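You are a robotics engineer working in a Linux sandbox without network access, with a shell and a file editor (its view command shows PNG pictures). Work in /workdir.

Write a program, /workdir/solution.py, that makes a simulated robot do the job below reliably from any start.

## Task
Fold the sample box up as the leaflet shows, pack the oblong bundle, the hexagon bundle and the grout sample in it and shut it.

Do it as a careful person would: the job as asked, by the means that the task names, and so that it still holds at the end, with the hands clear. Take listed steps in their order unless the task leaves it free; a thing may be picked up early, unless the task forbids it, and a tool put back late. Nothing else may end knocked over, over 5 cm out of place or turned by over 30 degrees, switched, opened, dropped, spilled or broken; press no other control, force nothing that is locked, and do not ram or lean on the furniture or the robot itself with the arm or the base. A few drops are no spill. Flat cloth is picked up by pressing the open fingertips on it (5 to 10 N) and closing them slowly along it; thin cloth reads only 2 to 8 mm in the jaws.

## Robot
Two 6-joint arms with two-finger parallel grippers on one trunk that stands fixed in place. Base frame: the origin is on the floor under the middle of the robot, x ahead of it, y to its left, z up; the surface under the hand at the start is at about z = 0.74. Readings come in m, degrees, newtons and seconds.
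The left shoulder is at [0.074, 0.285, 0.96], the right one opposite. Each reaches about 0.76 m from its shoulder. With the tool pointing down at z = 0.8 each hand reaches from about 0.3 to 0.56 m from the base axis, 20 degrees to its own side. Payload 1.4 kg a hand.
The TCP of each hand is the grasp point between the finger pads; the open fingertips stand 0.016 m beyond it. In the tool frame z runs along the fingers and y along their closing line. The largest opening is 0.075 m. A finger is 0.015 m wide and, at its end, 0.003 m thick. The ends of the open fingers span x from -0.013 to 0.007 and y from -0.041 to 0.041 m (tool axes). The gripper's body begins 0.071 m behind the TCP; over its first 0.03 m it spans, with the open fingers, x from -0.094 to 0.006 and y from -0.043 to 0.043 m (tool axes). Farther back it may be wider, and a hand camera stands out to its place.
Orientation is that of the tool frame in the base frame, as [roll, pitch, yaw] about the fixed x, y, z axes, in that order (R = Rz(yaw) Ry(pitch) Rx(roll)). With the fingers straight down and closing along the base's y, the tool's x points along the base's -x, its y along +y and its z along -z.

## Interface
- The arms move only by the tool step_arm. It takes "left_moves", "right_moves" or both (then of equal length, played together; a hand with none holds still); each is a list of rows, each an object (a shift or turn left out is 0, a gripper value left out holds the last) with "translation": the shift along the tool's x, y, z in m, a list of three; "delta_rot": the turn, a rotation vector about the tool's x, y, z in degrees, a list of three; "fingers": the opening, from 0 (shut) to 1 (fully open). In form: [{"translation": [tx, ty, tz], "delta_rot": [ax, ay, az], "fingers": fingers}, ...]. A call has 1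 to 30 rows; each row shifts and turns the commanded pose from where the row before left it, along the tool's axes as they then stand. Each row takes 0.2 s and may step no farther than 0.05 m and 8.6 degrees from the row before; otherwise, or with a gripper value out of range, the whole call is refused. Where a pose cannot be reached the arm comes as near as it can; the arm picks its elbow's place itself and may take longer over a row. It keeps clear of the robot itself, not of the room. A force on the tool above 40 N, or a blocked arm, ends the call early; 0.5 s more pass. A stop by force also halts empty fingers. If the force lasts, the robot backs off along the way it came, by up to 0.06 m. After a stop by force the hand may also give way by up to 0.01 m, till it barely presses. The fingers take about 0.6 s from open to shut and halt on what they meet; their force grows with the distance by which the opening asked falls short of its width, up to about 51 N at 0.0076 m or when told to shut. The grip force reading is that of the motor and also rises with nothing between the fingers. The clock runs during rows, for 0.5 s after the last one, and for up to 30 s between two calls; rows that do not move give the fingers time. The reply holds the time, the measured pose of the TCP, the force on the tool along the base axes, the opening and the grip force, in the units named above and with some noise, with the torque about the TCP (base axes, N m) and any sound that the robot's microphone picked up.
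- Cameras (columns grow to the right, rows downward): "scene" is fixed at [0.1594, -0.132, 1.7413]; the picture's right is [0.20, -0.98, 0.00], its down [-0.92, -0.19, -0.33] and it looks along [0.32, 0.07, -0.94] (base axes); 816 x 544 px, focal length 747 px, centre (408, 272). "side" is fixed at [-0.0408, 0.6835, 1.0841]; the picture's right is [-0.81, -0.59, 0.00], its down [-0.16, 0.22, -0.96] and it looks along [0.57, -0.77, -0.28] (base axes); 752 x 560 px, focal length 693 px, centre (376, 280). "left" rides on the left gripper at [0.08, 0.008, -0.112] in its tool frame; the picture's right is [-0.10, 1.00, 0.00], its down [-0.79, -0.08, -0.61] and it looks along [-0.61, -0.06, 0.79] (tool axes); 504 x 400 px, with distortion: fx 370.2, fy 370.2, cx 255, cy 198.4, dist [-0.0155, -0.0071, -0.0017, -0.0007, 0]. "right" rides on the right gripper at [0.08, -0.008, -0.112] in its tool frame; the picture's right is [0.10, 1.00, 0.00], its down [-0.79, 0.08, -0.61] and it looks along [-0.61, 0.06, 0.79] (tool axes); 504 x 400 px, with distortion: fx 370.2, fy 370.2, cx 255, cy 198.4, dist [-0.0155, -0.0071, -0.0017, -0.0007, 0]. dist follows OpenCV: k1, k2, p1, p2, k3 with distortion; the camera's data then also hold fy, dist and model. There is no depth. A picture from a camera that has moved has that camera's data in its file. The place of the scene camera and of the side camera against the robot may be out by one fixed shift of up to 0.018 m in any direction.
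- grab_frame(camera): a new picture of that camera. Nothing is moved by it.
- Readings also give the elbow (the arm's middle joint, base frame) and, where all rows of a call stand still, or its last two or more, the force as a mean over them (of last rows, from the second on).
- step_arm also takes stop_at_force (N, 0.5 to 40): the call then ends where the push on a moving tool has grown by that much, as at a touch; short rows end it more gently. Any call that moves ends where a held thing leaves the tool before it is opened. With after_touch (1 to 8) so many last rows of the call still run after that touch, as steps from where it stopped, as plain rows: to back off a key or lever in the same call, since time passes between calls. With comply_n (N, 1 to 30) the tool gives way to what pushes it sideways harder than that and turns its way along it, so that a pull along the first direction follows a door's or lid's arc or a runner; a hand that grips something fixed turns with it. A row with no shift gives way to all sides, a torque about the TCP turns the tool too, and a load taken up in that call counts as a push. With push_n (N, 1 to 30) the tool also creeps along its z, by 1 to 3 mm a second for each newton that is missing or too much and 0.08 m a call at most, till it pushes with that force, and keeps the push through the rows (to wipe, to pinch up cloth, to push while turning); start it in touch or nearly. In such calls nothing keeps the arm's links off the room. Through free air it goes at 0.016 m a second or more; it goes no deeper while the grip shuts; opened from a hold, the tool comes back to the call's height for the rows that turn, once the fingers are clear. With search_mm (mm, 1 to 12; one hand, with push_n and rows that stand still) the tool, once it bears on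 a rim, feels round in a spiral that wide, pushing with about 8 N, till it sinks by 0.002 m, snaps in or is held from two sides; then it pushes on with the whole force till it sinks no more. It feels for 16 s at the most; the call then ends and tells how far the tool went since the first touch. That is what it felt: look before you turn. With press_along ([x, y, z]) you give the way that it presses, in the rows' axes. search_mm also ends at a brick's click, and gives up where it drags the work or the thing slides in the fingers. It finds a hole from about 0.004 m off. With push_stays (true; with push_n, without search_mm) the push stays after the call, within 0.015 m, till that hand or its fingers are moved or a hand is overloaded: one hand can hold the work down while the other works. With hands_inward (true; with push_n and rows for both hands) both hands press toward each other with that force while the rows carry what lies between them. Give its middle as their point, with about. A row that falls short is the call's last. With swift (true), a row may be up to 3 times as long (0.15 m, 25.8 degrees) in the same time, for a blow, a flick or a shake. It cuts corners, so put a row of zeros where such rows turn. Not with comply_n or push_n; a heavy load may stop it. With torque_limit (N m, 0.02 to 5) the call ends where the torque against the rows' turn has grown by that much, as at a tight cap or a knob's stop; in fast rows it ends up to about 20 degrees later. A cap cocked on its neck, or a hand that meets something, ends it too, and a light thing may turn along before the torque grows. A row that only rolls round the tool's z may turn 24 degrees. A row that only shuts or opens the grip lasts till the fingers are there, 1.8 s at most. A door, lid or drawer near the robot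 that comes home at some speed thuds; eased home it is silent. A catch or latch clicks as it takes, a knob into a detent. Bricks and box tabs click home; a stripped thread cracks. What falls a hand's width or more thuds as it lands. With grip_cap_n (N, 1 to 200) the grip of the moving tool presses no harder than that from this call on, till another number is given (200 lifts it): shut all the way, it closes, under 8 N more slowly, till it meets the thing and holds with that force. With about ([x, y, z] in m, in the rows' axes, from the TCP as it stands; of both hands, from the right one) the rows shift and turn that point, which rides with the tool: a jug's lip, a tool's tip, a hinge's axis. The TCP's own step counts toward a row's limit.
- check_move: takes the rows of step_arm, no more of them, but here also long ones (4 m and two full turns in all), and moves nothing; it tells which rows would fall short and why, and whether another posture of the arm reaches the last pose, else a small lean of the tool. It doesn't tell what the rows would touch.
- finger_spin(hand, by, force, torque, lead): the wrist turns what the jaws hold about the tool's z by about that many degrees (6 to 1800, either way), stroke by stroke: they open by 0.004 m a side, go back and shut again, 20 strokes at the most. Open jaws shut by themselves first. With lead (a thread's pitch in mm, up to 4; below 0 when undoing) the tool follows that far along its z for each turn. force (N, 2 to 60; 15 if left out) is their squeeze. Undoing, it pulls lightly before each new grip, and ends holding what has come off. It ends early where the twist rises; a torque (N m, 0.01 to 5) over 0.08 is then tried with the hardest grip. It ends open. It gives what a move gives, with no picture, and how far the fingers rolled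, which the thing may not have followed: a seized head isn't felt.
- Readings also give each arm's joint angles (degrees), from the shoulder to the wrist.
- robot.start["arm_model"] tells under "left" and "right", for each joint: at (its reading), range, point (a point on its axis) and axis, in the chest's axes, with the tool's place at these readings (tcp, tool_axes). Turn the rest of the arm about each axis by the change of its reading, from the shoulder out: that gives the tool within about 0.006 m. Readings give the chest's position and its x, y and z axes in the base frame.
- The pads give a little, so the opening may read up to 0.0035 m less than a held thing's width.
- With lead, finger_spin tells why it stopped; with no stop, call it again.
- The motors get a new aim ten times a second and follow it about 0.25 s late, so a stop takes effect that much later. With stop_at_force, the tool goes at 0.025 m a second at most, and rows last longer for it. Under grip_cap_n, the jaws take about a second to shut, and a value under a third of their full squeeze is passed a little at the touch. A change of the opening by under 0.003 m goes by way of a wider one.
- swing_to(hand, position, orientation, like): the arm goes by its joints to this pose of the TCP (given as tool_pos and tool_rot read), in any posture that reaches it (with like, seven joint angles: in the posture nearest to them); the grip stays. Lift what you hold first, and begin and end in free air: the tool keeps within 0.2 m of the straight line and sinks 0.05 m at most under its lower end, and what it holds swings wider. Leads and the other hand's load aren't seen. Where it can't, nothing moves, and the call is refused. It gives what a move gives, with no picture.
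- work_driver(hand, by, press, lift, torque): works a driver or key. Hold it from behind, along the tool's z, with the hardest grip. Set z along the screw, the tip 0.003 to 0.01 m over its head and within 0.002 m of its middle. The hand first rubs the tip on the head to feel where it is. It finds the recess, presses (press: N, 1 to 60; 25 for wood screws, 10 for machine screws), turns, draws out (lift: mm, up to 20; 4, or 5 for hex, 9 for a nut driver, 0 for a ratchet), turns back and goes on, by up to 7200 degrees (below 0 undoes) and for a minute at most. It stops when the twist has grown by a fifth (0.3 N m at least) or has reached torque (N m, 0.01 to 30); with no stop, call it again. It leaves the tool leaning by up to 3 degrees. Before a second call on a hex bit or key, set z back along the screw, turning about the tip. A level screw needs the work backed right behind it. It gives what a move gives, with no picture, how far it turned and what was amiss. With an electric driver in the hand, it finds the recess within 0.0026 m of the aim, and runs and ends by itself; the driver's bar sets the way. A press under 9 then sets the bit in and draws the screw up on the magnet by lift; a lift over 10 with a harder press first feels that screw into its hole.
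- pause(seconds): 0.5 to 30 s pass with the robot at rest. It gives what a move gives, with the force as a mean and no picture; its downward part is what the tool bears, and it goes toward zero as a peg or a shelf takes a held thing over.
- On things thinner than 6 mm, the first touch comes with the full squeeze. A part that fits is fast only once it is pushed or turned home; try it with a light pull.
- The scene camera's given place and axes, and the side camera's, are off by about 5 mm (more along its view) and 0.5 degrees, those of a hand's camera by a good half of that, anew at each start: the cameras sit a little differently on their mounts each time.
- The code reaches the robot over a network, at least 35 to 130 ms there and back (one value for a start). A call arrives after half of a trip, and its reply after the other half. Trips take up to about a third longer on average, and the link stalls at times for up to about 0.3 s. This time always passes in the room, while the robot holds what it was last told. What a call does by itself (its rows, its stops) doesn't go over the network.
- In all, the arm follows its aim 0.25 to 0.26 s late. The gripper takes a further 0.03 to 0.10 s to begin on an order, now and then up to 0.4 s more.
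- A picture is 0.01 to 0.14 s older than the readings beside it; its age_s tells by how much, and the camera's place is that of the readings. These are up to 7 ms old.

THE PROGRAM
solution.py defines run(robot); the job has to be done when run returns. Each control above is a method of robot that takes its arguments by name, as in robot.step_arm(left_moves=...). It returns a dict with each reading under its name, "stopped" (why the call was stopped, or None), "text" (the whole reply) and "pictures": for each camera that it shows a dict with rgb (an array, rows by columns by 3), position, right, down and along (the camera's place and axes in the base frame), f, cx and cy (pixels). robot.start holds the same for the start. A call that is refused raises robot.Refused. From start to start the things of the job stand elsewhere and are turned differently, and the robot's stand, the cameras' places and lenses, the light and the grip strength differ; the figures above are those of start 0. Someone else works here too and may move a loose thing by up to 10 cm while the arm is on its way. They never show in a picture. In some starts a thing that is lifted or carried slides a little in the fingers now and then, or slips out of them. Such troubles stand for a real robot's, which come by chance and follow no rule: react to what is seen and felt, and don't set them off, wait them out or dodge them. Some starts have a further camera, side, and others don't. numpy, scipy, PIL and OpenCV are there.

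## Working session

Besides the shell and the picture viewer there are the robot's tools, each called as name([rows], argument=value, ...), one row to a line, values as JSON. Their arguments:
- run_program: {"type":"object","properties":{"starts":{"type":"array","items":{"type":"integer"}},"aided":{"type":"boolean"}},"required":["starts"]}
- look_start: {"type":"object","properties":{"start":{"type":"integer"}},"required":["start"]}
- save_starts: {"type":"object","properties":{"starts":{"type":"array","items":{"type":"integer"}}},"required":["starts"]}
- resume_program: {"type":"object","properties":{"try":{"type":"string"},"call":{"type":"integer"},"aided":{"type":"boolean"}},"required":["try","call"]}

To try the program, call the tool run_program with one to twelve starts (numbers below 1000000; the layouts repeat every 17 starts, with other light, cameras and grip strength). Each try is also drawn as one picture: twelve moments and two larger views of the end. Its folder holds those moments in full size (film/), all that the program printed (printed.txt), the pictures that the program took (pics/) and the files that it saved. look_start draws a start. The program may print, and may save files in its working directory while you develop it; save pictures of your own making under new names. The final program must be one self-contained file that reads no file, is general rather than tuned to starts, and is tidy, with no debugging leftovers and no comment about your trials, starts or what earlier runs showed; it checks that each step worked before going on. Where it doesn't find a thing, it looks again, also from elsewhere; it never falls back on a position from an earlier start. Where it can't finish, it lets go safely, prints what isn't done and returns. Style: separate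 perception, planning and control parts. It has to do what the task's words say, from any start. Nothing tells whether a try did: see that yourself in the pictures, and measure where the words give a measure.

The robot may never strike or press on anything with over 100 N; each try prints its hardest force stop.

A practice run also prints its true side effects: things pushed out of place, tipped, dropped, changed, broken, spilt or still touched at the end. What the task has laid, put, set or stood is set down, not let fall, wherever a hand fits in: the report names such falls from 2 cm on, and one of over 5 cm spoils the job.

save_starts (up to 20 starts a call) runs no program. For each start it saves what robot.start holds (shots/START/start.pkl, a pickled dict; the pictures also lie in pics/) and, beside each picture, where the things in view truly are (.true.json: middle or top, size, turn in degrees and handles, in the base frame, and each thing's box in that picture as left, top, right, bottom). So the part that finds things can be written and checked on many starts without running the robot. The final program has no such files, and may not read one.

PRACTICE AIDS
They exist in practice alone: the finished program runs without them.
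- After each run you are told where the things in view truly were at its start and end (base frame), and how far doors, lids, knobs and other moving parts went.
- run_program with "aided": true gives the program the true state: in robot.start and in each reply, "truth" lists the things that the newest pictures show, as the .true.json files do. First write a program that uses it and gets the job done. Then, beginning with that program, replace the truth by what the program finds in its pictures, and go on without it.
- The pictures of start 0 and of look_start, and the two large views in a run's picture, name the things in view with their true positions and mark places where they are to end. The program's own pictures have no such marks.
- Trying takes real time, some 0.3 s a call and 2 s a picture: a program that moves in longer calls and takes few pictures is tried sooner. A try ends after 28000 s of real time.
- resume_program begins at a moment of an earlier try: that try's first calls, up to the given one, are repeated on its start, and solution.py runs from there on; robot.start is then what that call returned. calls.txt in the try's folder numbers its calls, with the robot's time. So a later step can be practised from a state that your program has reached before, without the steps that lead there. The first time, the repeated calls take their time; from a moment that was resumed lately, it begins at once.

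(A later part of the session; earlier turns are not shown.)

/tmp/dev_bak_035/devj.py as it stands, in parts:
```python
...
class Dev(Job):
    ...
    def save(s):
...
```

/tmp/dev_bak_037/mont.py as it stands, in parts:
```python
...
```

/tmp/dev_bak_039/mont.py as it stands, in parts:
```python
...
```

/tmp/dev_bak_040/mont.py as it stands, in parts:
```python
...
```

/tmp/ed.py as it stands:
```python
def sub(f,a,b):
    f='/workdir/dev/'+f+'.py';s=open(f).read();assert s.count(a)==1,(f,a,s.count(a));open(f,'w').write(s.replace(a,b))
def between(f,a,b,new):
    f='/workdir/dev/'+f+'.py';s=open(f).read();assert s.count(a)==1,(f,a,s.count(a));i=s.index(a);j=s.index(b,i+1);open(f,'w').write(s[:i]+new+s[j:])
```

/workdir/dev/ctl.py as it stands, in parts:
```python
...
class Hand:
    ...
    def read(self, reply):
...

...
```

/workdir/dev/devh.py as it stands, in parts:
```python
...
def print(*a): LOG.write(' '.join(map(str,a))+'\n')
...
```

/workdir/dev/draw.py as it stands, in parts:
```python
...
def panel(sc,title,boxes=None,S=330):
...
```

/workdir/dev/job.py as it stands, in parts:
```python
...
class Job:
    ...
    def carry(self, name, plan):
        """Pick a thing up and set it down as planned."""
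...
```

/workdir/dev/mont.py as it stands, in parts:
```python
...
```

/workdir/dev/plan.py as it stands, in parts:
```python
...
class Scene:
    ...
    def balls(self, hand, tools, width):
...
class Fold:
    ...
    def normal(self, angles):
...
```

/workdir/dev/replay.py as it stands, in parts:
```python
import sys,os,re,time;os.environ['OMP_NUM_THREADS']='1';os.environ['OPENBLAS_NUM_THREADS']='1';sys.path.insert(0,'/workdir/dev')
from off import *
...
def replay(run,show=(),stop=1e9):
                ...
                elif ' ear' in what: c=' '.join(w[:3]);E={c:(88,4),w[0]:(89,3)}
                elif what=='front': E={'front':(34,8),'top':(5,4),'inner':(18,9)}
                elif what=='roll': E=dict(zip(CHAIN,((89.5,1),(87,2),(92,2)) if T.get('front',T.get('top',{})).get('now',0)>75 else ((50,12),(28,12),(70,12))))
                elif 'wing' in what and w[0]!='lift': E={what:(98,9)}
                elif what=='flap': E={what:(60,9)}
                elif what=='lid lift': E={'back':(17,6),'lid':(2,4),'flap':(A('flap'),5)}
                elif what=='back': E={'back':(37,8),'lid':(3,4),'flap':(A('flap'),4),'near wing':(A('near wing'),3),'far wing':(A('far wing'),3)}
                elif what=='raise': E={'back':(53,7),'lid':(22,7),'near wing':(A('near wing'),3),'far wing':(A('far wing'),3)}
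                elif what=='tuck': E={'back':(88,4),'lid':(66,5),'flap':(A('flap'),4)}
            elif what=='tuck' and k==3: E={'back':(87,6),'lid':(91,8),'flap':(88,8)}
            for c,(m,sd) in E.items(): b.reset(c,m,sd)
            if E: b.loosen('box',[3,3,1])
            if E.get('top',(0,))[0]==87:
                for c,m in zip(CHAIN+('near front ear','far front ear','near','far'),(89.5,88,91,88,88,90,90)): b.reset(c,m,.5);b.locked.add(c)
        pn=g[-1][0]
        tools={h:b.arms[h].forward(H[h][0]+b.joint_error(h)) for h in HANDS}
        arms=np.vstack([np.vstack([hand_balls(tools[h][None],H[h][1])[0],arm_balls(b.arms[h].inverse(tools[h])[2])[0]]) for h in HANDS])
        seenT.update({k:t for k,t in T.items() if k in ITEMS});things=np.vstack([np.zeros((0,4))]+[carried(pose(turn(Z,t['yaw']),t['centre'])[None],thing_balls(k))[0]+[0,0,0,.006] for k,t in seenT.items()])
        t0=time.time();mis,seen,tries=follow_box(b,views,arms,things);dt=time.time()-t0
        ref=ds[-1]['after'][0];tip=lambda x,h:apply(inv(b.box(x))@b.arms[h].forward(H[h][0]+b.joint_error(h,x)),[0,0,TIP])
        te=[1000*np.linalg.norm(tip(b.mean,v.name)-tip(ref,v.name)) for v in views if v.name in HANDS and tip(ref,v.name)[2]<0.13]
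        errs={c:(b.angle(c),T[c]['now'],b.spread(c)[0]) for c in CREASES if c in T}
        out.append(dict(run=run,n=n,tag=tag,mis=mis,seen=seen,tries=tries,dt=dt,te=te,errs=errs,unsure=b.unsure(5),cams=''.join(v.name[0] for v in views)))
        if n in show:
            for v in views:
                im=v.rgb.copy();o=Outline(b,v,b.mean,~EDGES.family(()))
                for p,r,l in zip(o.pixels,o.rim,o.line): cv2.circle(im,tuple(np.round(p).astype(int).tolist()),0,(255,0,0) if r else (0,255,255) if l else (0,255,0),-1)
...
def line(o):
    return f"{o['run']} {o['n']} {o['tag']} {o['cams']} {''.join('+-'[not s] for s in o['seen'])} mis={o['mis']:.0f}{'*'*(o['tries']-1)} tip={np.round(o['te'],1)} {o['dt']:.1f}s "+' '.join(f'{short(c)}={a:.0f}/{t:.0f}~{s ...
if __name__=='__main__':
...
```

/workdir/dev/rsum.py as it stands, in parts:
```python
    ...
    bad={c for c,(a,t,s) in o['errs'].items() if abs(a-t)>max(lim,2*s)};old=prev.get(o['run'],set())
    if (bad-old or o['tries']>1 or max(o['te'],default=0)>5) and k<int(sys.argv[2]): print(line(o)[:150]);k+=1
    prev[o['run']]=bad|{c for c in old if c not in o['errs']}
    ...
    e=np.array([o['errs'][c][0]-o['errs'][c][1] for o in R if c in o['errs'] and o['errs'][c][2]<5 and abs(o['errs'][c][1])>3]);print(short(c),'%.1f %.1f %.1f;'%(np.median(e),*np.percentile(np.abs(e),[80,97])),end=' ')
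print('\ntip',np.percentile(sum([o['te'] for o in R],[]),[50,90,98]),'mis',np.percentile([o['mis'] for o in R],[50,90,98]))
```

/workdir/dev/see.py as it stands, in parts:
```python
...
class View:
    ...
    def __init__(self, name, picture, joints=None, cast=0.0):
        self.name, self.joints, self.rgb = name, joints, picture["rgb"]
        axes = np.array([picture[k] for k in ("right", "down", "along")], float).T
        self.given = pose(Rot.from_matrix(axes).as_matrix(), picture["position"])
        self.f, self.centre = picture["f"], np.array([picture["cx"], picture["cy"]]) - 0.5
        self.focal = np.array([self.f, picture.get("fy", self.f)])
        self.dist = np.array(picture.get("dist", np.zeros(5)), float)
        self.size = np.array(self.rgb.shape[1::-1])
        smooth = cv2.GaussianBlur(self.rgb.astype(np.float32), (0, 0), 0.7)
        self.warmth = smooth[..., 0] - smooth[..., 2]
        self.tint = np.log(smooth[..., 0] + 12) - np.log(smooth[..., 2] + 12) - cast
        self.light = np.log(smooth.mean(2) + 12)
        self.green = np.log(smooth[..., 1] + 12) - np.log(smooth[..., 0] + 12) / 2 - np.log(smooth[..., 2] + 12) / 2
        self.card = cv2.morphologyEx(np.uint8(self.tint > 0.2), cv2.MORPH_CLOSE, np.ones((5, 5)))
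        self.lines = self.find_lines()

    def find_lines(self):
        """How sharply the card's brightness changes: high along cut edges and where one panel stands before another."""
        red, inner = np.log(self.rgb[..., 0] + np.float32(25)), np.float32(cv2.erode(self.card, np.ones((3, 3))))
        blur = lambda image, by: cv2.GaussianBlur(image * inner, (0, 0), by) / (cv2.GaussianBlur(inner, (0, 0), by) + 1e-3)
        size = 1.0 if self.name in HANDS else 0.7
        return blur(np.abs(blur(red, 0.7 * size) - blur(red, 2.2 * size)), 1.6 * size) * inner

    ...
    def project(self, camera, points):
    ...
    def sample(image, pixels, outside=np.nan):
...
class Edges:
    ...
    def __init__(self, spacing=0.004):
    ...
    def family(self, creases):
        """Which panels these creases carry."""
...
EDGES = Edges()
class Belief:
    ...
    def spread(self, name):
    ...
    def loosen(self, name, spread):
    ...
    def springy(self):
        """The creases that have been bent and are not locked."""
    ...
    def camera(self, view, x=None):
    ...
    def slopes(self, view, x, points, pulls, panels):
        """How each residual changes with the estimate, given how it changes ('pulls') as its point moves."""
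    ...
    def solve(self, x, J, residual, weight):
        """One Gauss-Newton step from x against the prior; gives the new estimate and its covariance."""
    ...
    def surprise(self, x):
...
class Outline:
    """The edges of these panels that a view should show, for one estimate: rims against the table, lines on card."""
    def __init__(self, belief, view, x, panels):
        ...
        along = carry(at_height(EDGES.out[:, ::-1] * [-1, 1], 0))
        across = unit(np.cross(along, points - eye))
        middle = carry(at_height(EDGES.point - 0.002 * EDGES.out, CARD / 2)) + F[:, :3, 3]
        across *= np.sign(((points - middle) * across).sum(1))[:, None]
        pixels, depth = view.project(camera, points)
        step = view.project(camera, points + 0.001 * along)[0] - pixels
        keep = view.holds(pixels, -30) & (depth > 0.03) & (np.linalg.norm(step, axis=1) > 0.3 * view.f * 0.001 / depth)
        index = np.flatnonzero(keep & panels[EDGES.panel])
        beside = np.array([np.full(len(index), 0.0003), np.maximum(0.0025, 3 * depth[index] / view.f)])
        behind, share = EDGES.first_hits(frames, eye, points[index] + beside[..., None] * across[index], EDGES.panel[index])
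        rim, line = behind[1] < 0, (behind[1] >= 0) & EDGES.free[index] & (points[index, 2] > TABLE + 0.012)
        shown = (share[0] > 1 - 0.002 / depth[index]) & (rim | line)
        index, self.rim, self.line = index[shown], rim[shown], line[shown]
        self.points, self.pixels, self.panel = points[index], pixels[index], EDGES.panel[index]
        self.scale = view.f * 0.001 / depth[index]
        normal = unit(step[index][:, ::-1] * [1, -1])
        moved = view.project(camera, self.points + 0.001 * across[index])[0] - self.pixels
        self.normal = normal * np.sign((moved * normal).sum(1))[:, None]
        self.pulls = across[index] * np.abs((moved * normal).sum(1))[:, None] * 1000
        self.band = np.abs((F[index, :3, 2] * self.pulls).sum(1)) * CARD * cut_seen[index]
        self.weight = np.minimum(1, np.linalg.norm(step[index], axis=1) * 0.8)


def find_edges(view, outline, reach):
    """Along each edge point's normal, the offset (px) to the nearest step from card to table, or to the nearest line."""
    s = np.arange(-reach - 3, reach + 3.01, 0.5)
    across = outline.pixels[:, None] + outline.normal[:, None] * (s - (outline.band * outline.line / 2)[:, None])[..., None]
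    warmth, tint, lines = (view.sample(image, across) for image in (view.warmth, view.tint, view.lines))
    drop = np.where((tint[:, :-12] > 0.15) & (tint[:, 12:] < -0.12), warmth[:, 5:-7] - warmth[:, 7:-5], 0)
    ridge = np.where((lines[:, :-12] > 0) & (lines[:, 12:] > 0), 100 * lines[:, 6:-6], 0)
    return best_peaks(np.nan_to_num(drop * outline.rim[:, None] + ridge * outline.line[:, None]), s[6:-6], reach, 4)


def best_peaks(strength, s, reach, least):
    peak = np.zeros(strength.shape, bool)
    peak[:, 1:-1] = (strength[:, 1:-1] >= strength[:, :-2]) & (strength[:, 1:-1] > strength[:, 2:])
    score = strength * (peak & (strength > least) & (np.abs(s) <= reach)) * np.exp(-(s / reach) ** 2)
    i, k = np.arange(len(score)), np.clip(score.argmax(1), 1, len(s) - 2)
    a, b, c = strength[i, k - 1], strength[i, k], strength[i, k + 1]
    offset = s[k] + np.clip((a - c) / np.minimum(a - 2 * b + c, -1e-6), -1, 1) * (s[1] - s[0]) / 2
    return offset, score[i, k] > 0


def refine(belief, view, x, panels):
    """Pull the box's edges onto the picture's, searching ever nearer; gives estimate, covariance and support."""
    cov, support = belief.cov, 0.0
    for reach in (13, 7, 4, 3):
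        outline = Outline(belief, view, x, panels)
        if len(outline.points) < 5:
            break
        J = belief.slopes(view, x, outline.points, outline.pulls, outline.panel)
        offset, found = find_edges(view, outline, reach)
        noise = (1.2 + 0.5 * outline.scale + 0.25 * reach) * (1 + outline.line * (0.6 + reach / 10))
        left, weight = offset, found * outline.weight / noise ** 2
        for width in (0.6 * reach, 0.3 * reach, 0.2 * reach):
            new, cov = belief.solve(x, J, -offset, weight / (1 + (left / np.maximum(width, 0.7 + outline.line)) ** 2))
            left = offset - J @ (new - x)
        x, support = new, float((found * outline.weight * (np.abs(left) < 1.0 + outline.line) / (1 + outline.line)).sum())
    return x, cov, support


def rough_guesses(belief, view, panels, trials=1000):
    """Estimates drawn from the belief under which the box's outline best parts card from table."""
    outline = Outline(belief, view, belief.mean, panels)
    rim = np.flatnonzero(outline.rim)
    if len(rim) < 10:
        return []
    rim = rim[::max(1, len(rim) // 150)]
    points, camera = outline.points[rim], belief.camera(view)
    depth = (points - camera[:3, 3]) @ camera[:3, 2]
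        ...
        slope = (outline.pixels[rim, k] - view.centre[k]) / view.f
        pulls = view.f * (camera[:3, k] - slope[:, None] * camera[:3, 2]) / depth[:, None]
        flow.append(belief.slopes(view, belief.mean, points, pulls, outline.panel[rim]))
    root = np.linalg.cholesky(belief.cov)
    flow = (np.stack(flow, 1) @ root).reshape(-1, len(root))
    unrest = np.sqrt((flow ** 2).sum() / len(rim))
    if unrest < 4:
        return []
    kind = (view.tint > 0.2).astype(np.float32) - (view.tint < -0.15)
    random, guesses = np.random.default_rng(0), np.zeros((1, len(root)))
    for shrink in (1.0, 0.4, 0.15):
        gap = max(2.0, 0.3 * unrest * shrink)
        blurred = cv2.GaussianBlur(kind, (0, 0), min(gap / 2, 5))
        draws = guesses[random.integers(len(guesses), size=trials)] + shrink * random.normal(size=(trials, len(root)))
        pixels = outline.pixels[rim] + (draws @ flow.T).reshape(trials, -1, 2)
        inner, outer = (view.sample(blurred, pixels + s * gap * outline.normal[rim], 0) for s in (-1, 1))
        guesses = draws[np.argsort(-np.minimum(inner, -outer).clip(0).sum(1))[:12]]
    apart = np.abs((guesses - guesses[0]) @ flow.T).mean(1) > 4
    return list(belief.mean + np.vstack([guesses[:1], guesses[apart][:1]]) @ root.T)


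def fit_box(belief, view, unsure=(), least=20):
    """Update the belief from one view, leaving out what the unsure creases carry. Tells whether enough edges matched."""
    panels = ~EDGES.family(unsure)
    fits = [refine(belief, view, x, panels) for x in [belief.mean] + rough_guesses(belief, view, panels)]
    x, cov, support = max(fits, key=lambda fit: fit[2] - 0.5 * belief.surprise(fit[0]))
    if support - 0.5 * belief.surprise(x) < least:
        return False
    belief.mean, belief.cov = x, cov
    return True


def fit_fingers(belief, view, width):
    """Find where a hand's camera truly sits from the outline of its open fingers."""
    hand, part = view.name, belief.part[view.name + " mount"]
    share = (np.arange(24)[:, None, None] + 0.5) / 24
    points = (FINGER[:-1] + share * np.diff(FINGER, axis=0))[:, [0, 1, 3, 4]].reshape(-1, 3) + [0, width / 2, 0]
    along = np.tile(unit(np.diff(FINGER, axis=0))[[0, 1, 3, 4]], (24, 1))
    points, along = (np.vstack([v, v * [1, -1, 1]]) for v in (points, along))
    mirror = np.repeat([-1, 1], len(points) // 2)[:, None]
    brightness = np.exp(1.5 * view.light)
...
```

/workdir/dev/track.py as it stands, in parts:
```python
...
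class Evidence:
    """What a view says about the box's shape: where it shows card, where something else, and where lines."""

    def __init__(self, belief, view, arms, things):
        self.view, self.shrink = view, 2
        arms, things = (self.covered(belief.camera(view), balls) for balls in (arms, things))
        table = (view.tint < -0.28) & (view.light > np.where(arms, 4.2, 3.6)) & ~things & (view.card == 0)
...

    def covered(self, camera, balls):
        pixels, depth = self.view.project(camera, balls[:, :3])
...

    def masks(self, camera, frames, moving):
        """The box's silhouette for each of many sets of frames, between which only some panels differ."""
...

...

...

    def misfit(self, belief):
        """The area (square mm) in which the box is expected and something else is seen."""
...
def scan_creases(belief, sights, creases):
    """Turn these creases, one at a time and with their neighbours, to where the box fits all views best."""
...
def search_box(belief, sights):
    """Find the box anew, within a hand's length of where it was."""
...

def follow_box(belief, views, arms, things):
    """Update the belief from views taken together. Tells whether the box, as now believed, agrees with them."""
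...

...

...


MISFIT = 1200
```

View /tmp/m.png

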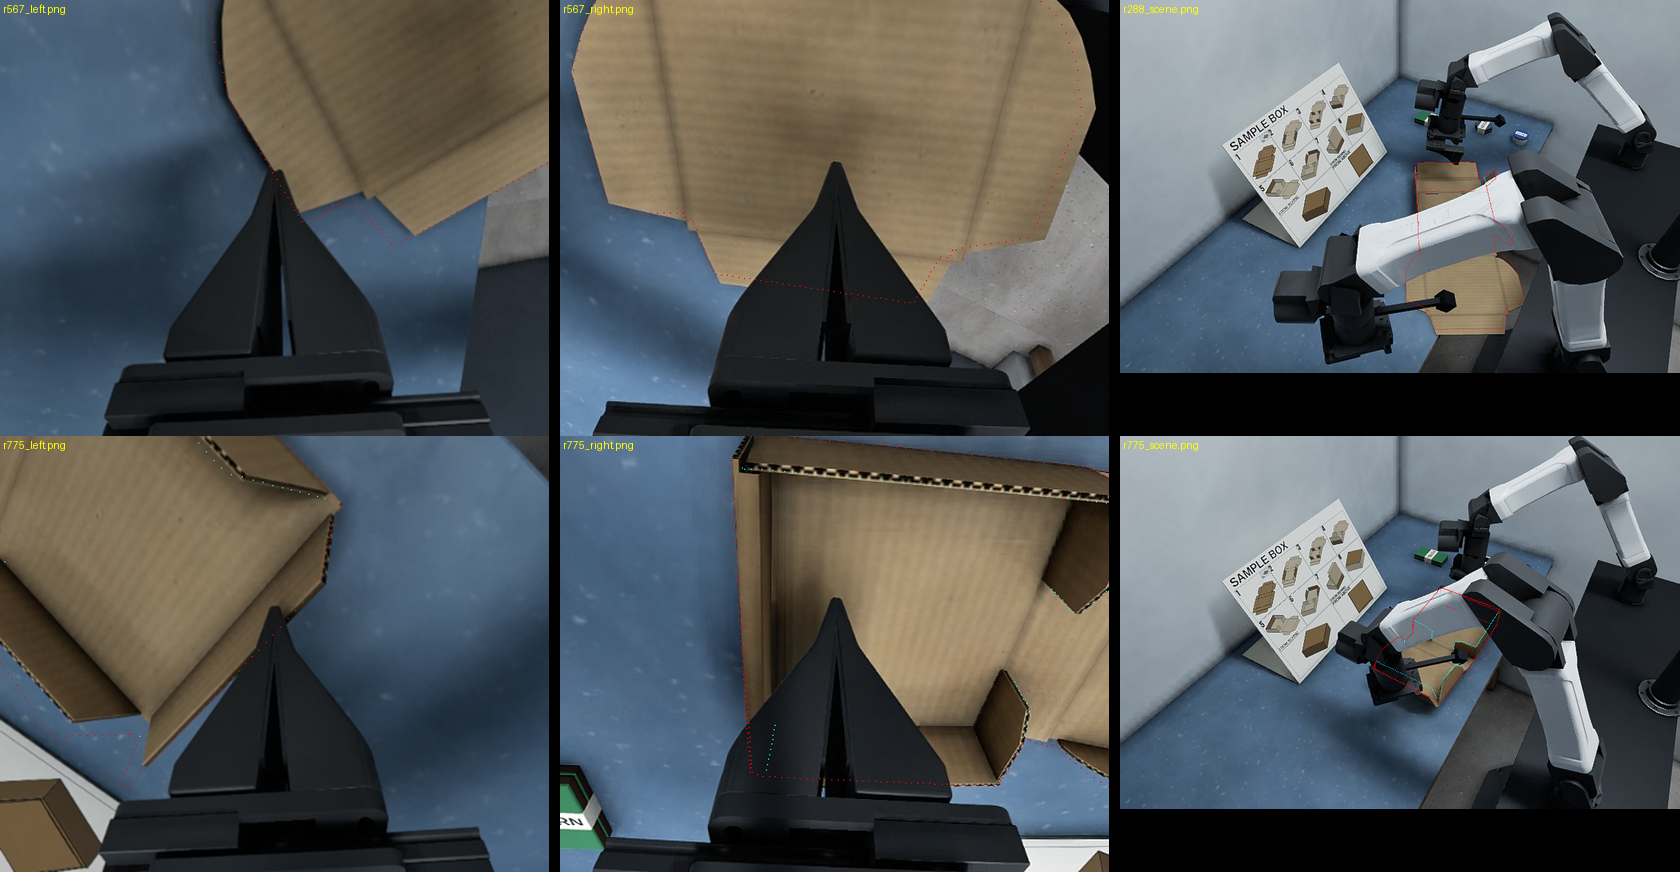

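```bash
cd /workdir; cat > /tmp/e1.py <<'E'
exec(open('/tmp/ed.py').read())
between('see','def find_edges','def best_peaks','''def find_edges(view, outline, reach):
    """Along each edge point's normal, the offset (px) to the nearest step from card to ground, or to the nearest line."""
    s = np.arange(-reach - 3, reach + 3.01, 0.5)
    across = outline.pixels[:, None] + outline.normal[:, None] * (s - (outline.band * outline.line / 2)[:, None])[..., None]
    warmth, kind, lines = (view.sample(image, across) for image in (view.warmth, view.kind, view.lines))
    drop = np.where((kind[:, :-12] > 0.5) & (kind[:, 12:] < -0.5), warmth[:, 5:-7] - warmth[:, 7:-5], 0)
    ridge = np.where((lines[:, :-12] > 0) & (lines[:, 12:] > 0), 100 * lines[:, 6:-6], 0)
    return best_peaks(np.nan_to_num(drop * outline.rim[:, None] + ridge * outline.line[:, None]), s[6:-6], reach, 3.5)


''')
between('see','def refine','def rough_guesses','''def refine(belief, view, x, panels, reaches=(13, 7, 4, 3)):
    """Pull the box's edges onto the picture's, searching ever nearer.
    Gives the estimate, its covariance, and how many edge points the picture bears out and belies."""
    for reach in reaches:
        outline = Outline(belief, view, x, panels)
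        if len(outline.points) < 5:
            return x, belief.cov, 0.0, 0.0
        J = belief.slopes(view, x, outline.points, outline.pulls, outline.panel)
        offset, found = find_edges(view, outline, reach)
        noise = (1.2 + 0.5 * outline.scale + 0.25 * reach) * (1 + outline.line * (0.6 + reach / 10))
        left, weight = offset, found * outline.weight / noise ** 2
        for width in (0.6 * reach, 0.3 * reach, 0.2 * reach)[:2 if reach > 15 else 3]:
            new, cov = belief.solve(x, J, -offset, weight / (1 + (left / np.maximum(width, 0.7 + outline.line)) ** 2))
            left = offset - J @ (new - x)
        x = new
    margin = (2.5 + outline.scale)[:, None, None] * [[-1], [1]] * outline.normal[:, None]
    inner, outer = view.sample(view.kind, outline.pixels[:, None] + margin, 0).T
    borne = found * (np.abs(left) < 1.0 + outline.line) / (1 + outline.line)
    belied = outline.rim & ~found & (inner * outer > 0.5)
    return x, cov, float(borne @ outline.weight), float(belied @ outline.weight)


''')
sub('see','''    kind = (view.tint > 0.2).astype(np.float32) - (view.tint < -0.15)
''','')
sub('see','cv2.GaussianBlur(kind, (0, 0), min','cv2.GaussianBlur(view.kind, (0, 0), min')
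between('see','def fit_box','def fit_fingers','''def fit_box(belief, view, unsure=(), least=12):
    """Update the belief from one view, leaving out what the unsure creases carry.
    Tells how many edge points the picture bears out and belies."""
    panels, merit = ~EDGES.family(unsure), lambda fit: fit[2] - 0.7 * fit[3] - 0.5 * belief.surprise(fit[0])
    fits = [refine(belief, view, belief.mean, panels)]
    if fits[0][3] > 0.05 * fits[0][2] or fits[0][2] < 100:
        fits.append(refine(belief, view, belief.mean, panels, (36, 22, 13, 7, 4, 3)))
        fits += [refine(belief, view, x, panels) for x in rough_guesses(belief, view, panels)]
    best = max(fits, key=merit)
    if merit(best) > least:
        belief.mean, belief.cov = best[:2]
    return best[2:]


''')
sub('see','''        self.lines = self.find_lines()
''','''        self.lines, self.table = self.find_lines(), (self.tint < -0.15) & ~self.card
        self.kind = np.float32(self.card) - self.table

    def leave_out(self, camera, arms, things):
        """Given what may stand before the box, 'kind' is 1 on card, -1 where the box is surely not, and else 0."""
        arms, things = self.covered(camera, arms), self.covered(camera, things)
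        self.table &= ~things & ~arms & (self.tint < -0.28)
        ground = self.table | ~self.card & ~things & np.where(arms, (self.tint < -0.28) & (self.light > 4.2), self.light > 4.0)
        self.kind = np.float32(self.card) - (ground | ~self.card & ~things & ~arms & (self.tint < -0.15))

    def covered(self, camera, balls):
        pixels, depth = self.project(camera, balls[:, :3])
        mask = np.zeros(self.card.shape, np.uint8)
        for centre, far, radius in zip(pixels, depth, balls[:, 3]):
            if far > 0.02:
                cv2.circle(mask, tuple(centre.astype(int).tolist()), int(self.f * (1.2 * radius + 0.003) / far) + 2, 1, -1)
        return mask > 0
''')
sub('see',"cv2.MORPH_CLOSE, np.ones((5, 5)))\n","cv2.MORPH_CLOSE, np.ones((5, 5))) > 0\n")
sub('see',"np.float32(cv2.erode(self.card, np.ones((3, 3))))","cv2.erode(np.float32(self.card), np.ones((3, 3)))")
between('track','    def __init__(self, belief, view, arms, things)','        self.lines = ','''    def __init__(self, belief, view):
        self.view, self.shrink = view, 2
        self.kind, self.table = (cv2.resize(np.float32(image), None, fx=1 / self.shrink, fy=1 / self.shrink, interpolation=cv2.INTER_AREA)
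                                 for image in (view.kind, view.table))
''')
between('track','    def covered','    def masks','')
between('track','def follow_box','MISFIT = ','''def follow_box(belief, views):
    """Update the belief from views taken together. Tells whether the box, as now believed, agrees with them."""
    sights = [Evidence(belief, view) for view in views]
    for crease in belief.springy():
        belief.loosen(crease, 0.5 * (belief.spread(crease) < 2))
    prior = belief.mean.copy(), belief.cov.copy()

    def fit(search):
        belief.mean, belief.cov = prior[0].copy(), prior[1].copy()
        if search:
            belief.loosen("box", [6, 6, 2])
            for crease in belief.springy():
                belief.loosen(crease, 4)
        if search > 1:
            search_box(belief, sights)
        unsure, cov = belief.unsure(SURE + 0.4), belief.cov.copy()
        if unsure:
            for view in views:
                fit_box(belief, view, unsure, 25)
            belief.cov = cov
            scan_creases(belief, sights, unsure)
        borne, belied = np.transpose([fit_box(belief, view, belief.unsure(6)) for view in views])
        amiss = max(np.max(belied / (borne + 40)) / 0.2, max(sight.misfit(belief) for sight in sights) / MISFIT)
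        return borne.sum() - belied.sum() - 20 * search, amiss, belief.mean, belief.cov, (borne, belied)

    fits = [fit(0)]
    while len(fits) < 3 and max(fits, key=lambda fit: fit[0])[1] > 1:
        fits.append(fit(len(fits)))
    _, amiss, belief.mean, belief.cov, seen = max(fits, key=lambda fit: fit[0])
    return amiss, seen, len(fits)


''')
sub('track','MISFIT = 1200','MISFIT = 700')
sub('replay',"t0=time.time();mis,seen,tries=follow_box(b,views,arms,things)","t0=time.time();[v.leave_out(b.camera(v),arms,things) for v in views];mis,seen,tries=follow_box(b,views)")
sub('replay',"{''.join('+-'[not s] for s in o['seen'])} mis={o['mis']:.0f}","{' '.join('%d-%d'%p for p in zip(*o['seen']))} mis={o['mis']:.1f}")
sub('replay',"            elif what=='tuck' and k==3","            elif what=='shut' and k>=2: E={c:(T[c]['now'],6) for c in('back','lid','flap') if c in T}\n            elif what=='tuck' and k==3")
sub('replay',"elif what=='tuck': E=","elif what=='shut': E={c:(T[c]['now'],6) for c in('back','lid','flap') if c in T}\n                elif what=='tuck': E=")
sub('rsum',"o['tries']>1 or","o['mis']>1 or")
sub('rsum',"[50,90,98]))","[50,90,98]),'retries',np.bincount([o['tries'] for o in R]))")
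E
python3 /tmp/e1.py; time python3 dev/replay.py 040_start8 039_start15 040_start11 039_start0 040_start1 040_start7; python3 dev/rsum.py 7 60 | cut -c1-135
```

```text
457 looks, mean time 1.131058415907478
040_start8 72 lift near#1 rl 33-0 50-31 mis=1.7** tip=[0.3] 1.3s  U:
040_start8 75 lift near#2 l 31-17 mis=1.2** tip=[0.2] 0.8s  U:
040_start8 135 near#2 rls 86-5 82-13 116-8 mis=0.6 tip=[2.7 5.2] 1.4s nbe=-20/-25~14 U:nbe
040_start8 140 lift far#1 rl 121-11 64-34 mis=1.6** tip=[3.] 3.8s  U:
040_start8 143 lift far#2 l 29-35 mis=2.6** tip=[3.8] 1.5s  U:
040_start8 152 lift far#3 lr 38-27 119-12 mis=1.8** tip=[3.] 3.4s  U:
040_start8 158 far#1 lr 52-16 83-5 mis=0.9 tip=[5.3 1.6] 0.6s  U:
040_start8 300 near back ear 15#2 lrs 119-7 78-2 135-21 mis=0.6 tip=[5.1 1.4] 1.4s  U:
040_start8 642 back#1 lrs 76-0 80-0 113-0 mis=0.0* tip=[8.4 1.5] 2.8s top=88/92~0 nw=111/100~2 U:
039_start15 74 lift far#1 rl 96-33 65-36 mis=1.8** tip=[0.3] 1.9s  U:
039_start15 77 lift far#2 l 27-29 mis=2.2** tip=[3.2] 0.9s  U:
039_start15 92 lift far#3 lr 20-20 57-35 mis=1.8** tip=[2.3] 3.2s  U:far
039_start15 154 lift near#1 rl 57-16 44-28 mis=1.7** tip=[0.6] 3.0s  U:
039_start15 157 lift near#2 l 21-21 mis=1.7** tip=[2.4] 1.4s  U:
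039_start15 166 lift near#3! lr 11-11 68-14 mis=1.1** tip=[4.3] 3.7s  U:near
039_start15 170 lift near#1 rl 59-15 14-14 mis=1.3** tip=[3.5] 3.3s near=5/0~6 U:near
039_start15 173 lift near#2 l 1-8 mis=1.1** tip=[4.2] 1.5s near=5/0~6 U:near
039_start15 257 lift front#3 rls 15-25 59-7 123-12 mis=2.3** tip=[6.3] 5.9s inner=0/22~9 U:inner
039_start15 289 slide [37. -1. 1#2 lr 32-14 62-9 mis=1.0** tip=[1.4] 4.5s top=8/2~3 inner=11/22~3 U:
039_start15 484 far wing#1 lr 51-0 50-0 mis=0.0 tip=[1. 1.] 0.9s fw=29/22~2 U:
039_start15 562 near wing#1! lr 74-0 42-0 mis=0.0 tip=[2.7 4.4] 1.3s nw=31/23~2 U:
039_start15 779 carry oblong bun#1 lrs 122-9 0-0 160-0 mis=0.3* tip=[6.4] 2.2s fw=103/98~2 U:
039_start15 790 carry oblong bun#2 rls 62-0 98-7 118-0 mis=0.3 tip=[6.5] 1.3s fw=103/98~1 U:
039_start15 807 carry hexagon bu#1 lrs 106-9 0-0 164-0 mis=0.3 tip=[9.3] 0.6s fw=102/98~1 U:
039_start15 837 carry grout samp#1 lrs 110-9 0-0 162-0 mis=0.3 tip=[11.] 0.5s fw=102/98~1 U:
039_start15 850 carry grout samp#2 rls 29-3 49-5 103-0 mis=0.3 tip=[9.1] 0.8s  U:
039_start15 864 shut#1 lrs 38-20 21-7 164-0 mis=1.3** tip=[4.3 7.7] 5.6s  U:
039_start15 972 shut#1 lrs 205-3 19-18 118-0 mis=1.6** tip=[1.6] 6.4s flap=90/94~1 nw=111/102~6 U:nbe,nw,fbe,fw
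039_start15 1008 shut#2! lrs 202-3 24-13 103-0 mis=1.1** tip=[1.7 1.3] 5.9s fw=102/97~6 U:nbe,fbe,fw
040_start11 60 lift near#1 rl 0-0 67-26 mis=1.3** tip=[0.2] 1.2s  U:
040_start11 63 lift near#2 l 41-18 mis=1.2** tip=[0.1] 1.2s  U:
040_start11 79 lift near#4 lr 11-9 0-0 mis=0.9 tip=[2.8] 0.5s near=5/22~6 U:near
040_start11 160 near#2 rls 86-25 34-11 132-17 mis=1.0 tip=[5.7 1.5] 1.8s nfe=-47/-43~1 U:nbe
040_start11 178 lift far#1 rl 40-0 65-34 mis=1.6** tip=[1.4] 3.3s  U:nbe
040_start11 181 lift far#2 l 44-27 mis=1.6** tip=[1.6] 1.8s  U:nbe
040_start11 191 lift far#3 lr 22-17 39-0 mis=1.4** tip=[1.5] 4.0s  U:nbe,far
040_start11 287 far front ear 15#1 rl 63-22 56-0 mis=1.1** tip=[2.6 1.3] 4.5s top=9/5~2 inner=3/10~2 U:
040_start11 311 slide [ 39.   2.#2 lr 63-6 6-12 mis=1.3** tip=[0.5] 3.6s top=9/5~2 inner=3/10~2 U:
040_start11 328 near back ear 15#2 lrs 100-4 73-2 125-2 mis=0.2 tip=[6.1 0.9] 1.7s top=9/5~2 inner=3/10~2 U:
040_start11 548 slide [43. -7. -#2 lr 58-15 13-0 mis=0.8 tip=[5.2] 0.5s top=88/93~0 inner=91/86~0 U:
040_start11 1063 tuck#2 lrs 95-2 53-5 112-0 mis=0.3 tip=[0.9 1.2] 1.5s top=88/93~0 inner=91/86~0 back=-3/5~1 lid=8/-3~2 U:
040_start11 1077 raise#1 rls 14-0 61-1 229-0 mis=0.0 tip=[1.8] 0.9s top=88/93~0 inner=91/86~0 back=-1/5~1 lid=5/-3~2 flap=8/20~4 U:
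040_start11 1154 raise#2 lrs 129-1 13-0 205-0 mis=0.1 tip=[] 1.3s top=88/93~0 inner=91/86~0 back=-3/5~1 lid=8/-3~2 flap=8/19~4 U:
039_start0 30 carry hexagon bu#1 lr 105-19 10-10 mis=1.1** tip=[10.2] 2.0s  U:
039_start0 39 carry hexagon bu#2 rl 18-0 115-17 mis=0.6 tip=[5.1] 0.3s  U:
039_start0 52 lift near#1 rl 79-8 63-31 mis=1.5** tip=[0.6] 2.0s  U:
039_start0 55 lift near#2 l 27-17 mis=1.3** tip=[0.5] 1.0s  U:
039_start0 131 slide [37.  2. 3#2 rl 34-17 39-5 mis=1.2** tip=[1.3] 3.9s nfe=-8/-14~2 U:
039_start0 135 lift far#1 rl 95-20 57-29 mis=1.5** tip=[0.6] 5.0s nfe=-8/-14~2 U:
039_start0 138 lift far#2 l 55-26 mis=1.4** tip=[0.4] 2.7s  U:
039_start0 145 lift far#3 lr 46-11 68-24 mis=1.1** tip=[0.3] 4.4s nfe=-8/-14~2 U:
039_start0 193 far#2 lrs 81-17 42-1 148-49 mis=1.3** tip=[0.6 1.5] 5.8s  U:
039_start0 199 lift front#1 lr 44-21 61-9 mis=1.3** tip=[1.2] 3.1s  U:
039_start0 217 lift front#3 rls 28-20 32-23 152-50 mis=1.6** tip=[3.3] 6.5s inner=0/20~10 U:inner
039_start0 222 near front ear 1#1 rl 26-17 85-0 mis=1.3** tip=[1.8 1.5] 3.7s inner=0/20~10 U:inner
039_start0 235 near front ear 1#2 rls 75-15 78-0 117-39 mis=1.2** tip=[1.6 0.6] 5.8s inner=0/20~10 U:inner
039_start0 241 slide [37. -1. 1#1 rl 71-12 48-14 mis=0.8 tip=[0.9] 1.2s top=24/3~2 inner=-1/20~2 U:
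039_start0 252 far front ear 15#1 rl 30-21 85-0 mis=1.6** tip=[0.4 0.6] 3.1s top=23/3~2 inner=-1/20~2 U:
039_start0 898 shut#2! lrs 81-46 4-20 77-37 mis=2.8** tip=[0.9 2.9] 7.6s lid=1/81~2 nw=72/99~3 U:
039_start0 903 shut#1 lrs 76-49 42-7 124-26 mis=2.1** tip=[0.7] 5.6s lid=0/57~2 nw=73/99~3 U:nbe,fbe
front -0.5 0.7 2.8; top -1.0 5.1 19.4; inner 0.5 5.1 21.7; back -1.6 2.6 8.2; lid 2.9 11.2 65.0; flap -1.0 2.0 4.8; near -0.1 0.8 5.7; 
tip [1.1 3.3 7.7] mis [0.4 1.1 1.8] retries [  0 391   8  58]
real	5m5.250s
user	8m59.432s
sys	0m2.179s
```

```bash
cd /workdir; cat > /tmp/e1.py <<'E'
exec(open('/tmp/ed.py').read())
sub('see','''np.array([np.full(len(index), 0.0003), np.maximum(0.0025, 3 * depth[index] / view.f)])''','''np.maximum([[0.0003], [0.0025], [0.008]], [[0], [3], [7]] * depth[index] / view.f)''')
sub('see','''        index, self.rim, self.line = index[shown], rim[shown], line[shown]
''','''        index, self.rim, self.line = index[shown], rim[shown], line[shown]
        self.bare = self.rim & (behind[2, shown] < 0) & (EDGES.panel[index] > 0)
''')
sub('see','belied = outline.rim &','belied = outline.bare &')
E
python3 /tmp/e1.py; python3 - <<'E'
import sys;sys.path.insert(0,'/workdir/dev')
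from replay import *
from multiprocessing import Pool
def f(a): return replay(*a)
with Pool(2) as p: R=p.map(f,[('040_start8',(642,),643),('039_start15',(837,),838),('039_start0',(30,217,241),242)],1)
for r,ns in zip(R,((636,642),(779,837),(30,217,241))):
    for o in r:
        if o['n'] in ns: print(line(o))
E
for r in 040_start8:r642 039_start15:r837 039_start0:r030; do python3 dev/mont.py ${r%:*} 3 560 ${r#*:}; cp /tmp/m.png /tmp/m_${r#*:}.png; done;  python3 dev/mont.py 039_start0 3 560 r217; python3 -c "
from PIL import Image
I=[Image.open(f'/tmp/{n}.png') for n in('m_r642','m_r837','m_r030','m')];M=Image.new('RGB',(1680,436*4))
for i,m in enumerate(I): M.paste(m,(0,436*i))
M.save('/tmp/m.png')"
```

```text
040_start8 636 lid lift#2 lrs 79-0 76-1 116-0 mis=0.0 tip=[1.4] 2.2s top=88/92~0 U:
040_start8 642 back#1 lrs 77-0 83-0 114-0 mis=0.0* tip=[8.2 1.4] 3.1s top=88/92~0 nw=111/100~2 U:
039_start15 779 carry oblong bun#1 lrs 122-0 0-0 160-0 mis=0.0* tip=[6.5] 2.2s fw=103/98~2 U:
039_start15 837 carry grout samp#1 lrs 111-0 0-0 161-0 mis=0.0 tip=[11.3] 0.2s fw=102/98~1 U:
039_start0 30 carry hexagon bu#1 lr 105-6 10-0 mis=0.2 tip=[10.2] 0.9s  U:
039_start0 217 lift front#3 rls 29-1 31-4 153-31 mis=0.8 tip=[2.9] 2.3s inner=12/20~10 U:inner
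039_start0 241 slide [37. -1. 1#1 rl 79-0 47-0 mis=0.0 tip=[0.6] 1.6s top=8/3~2 U:
```

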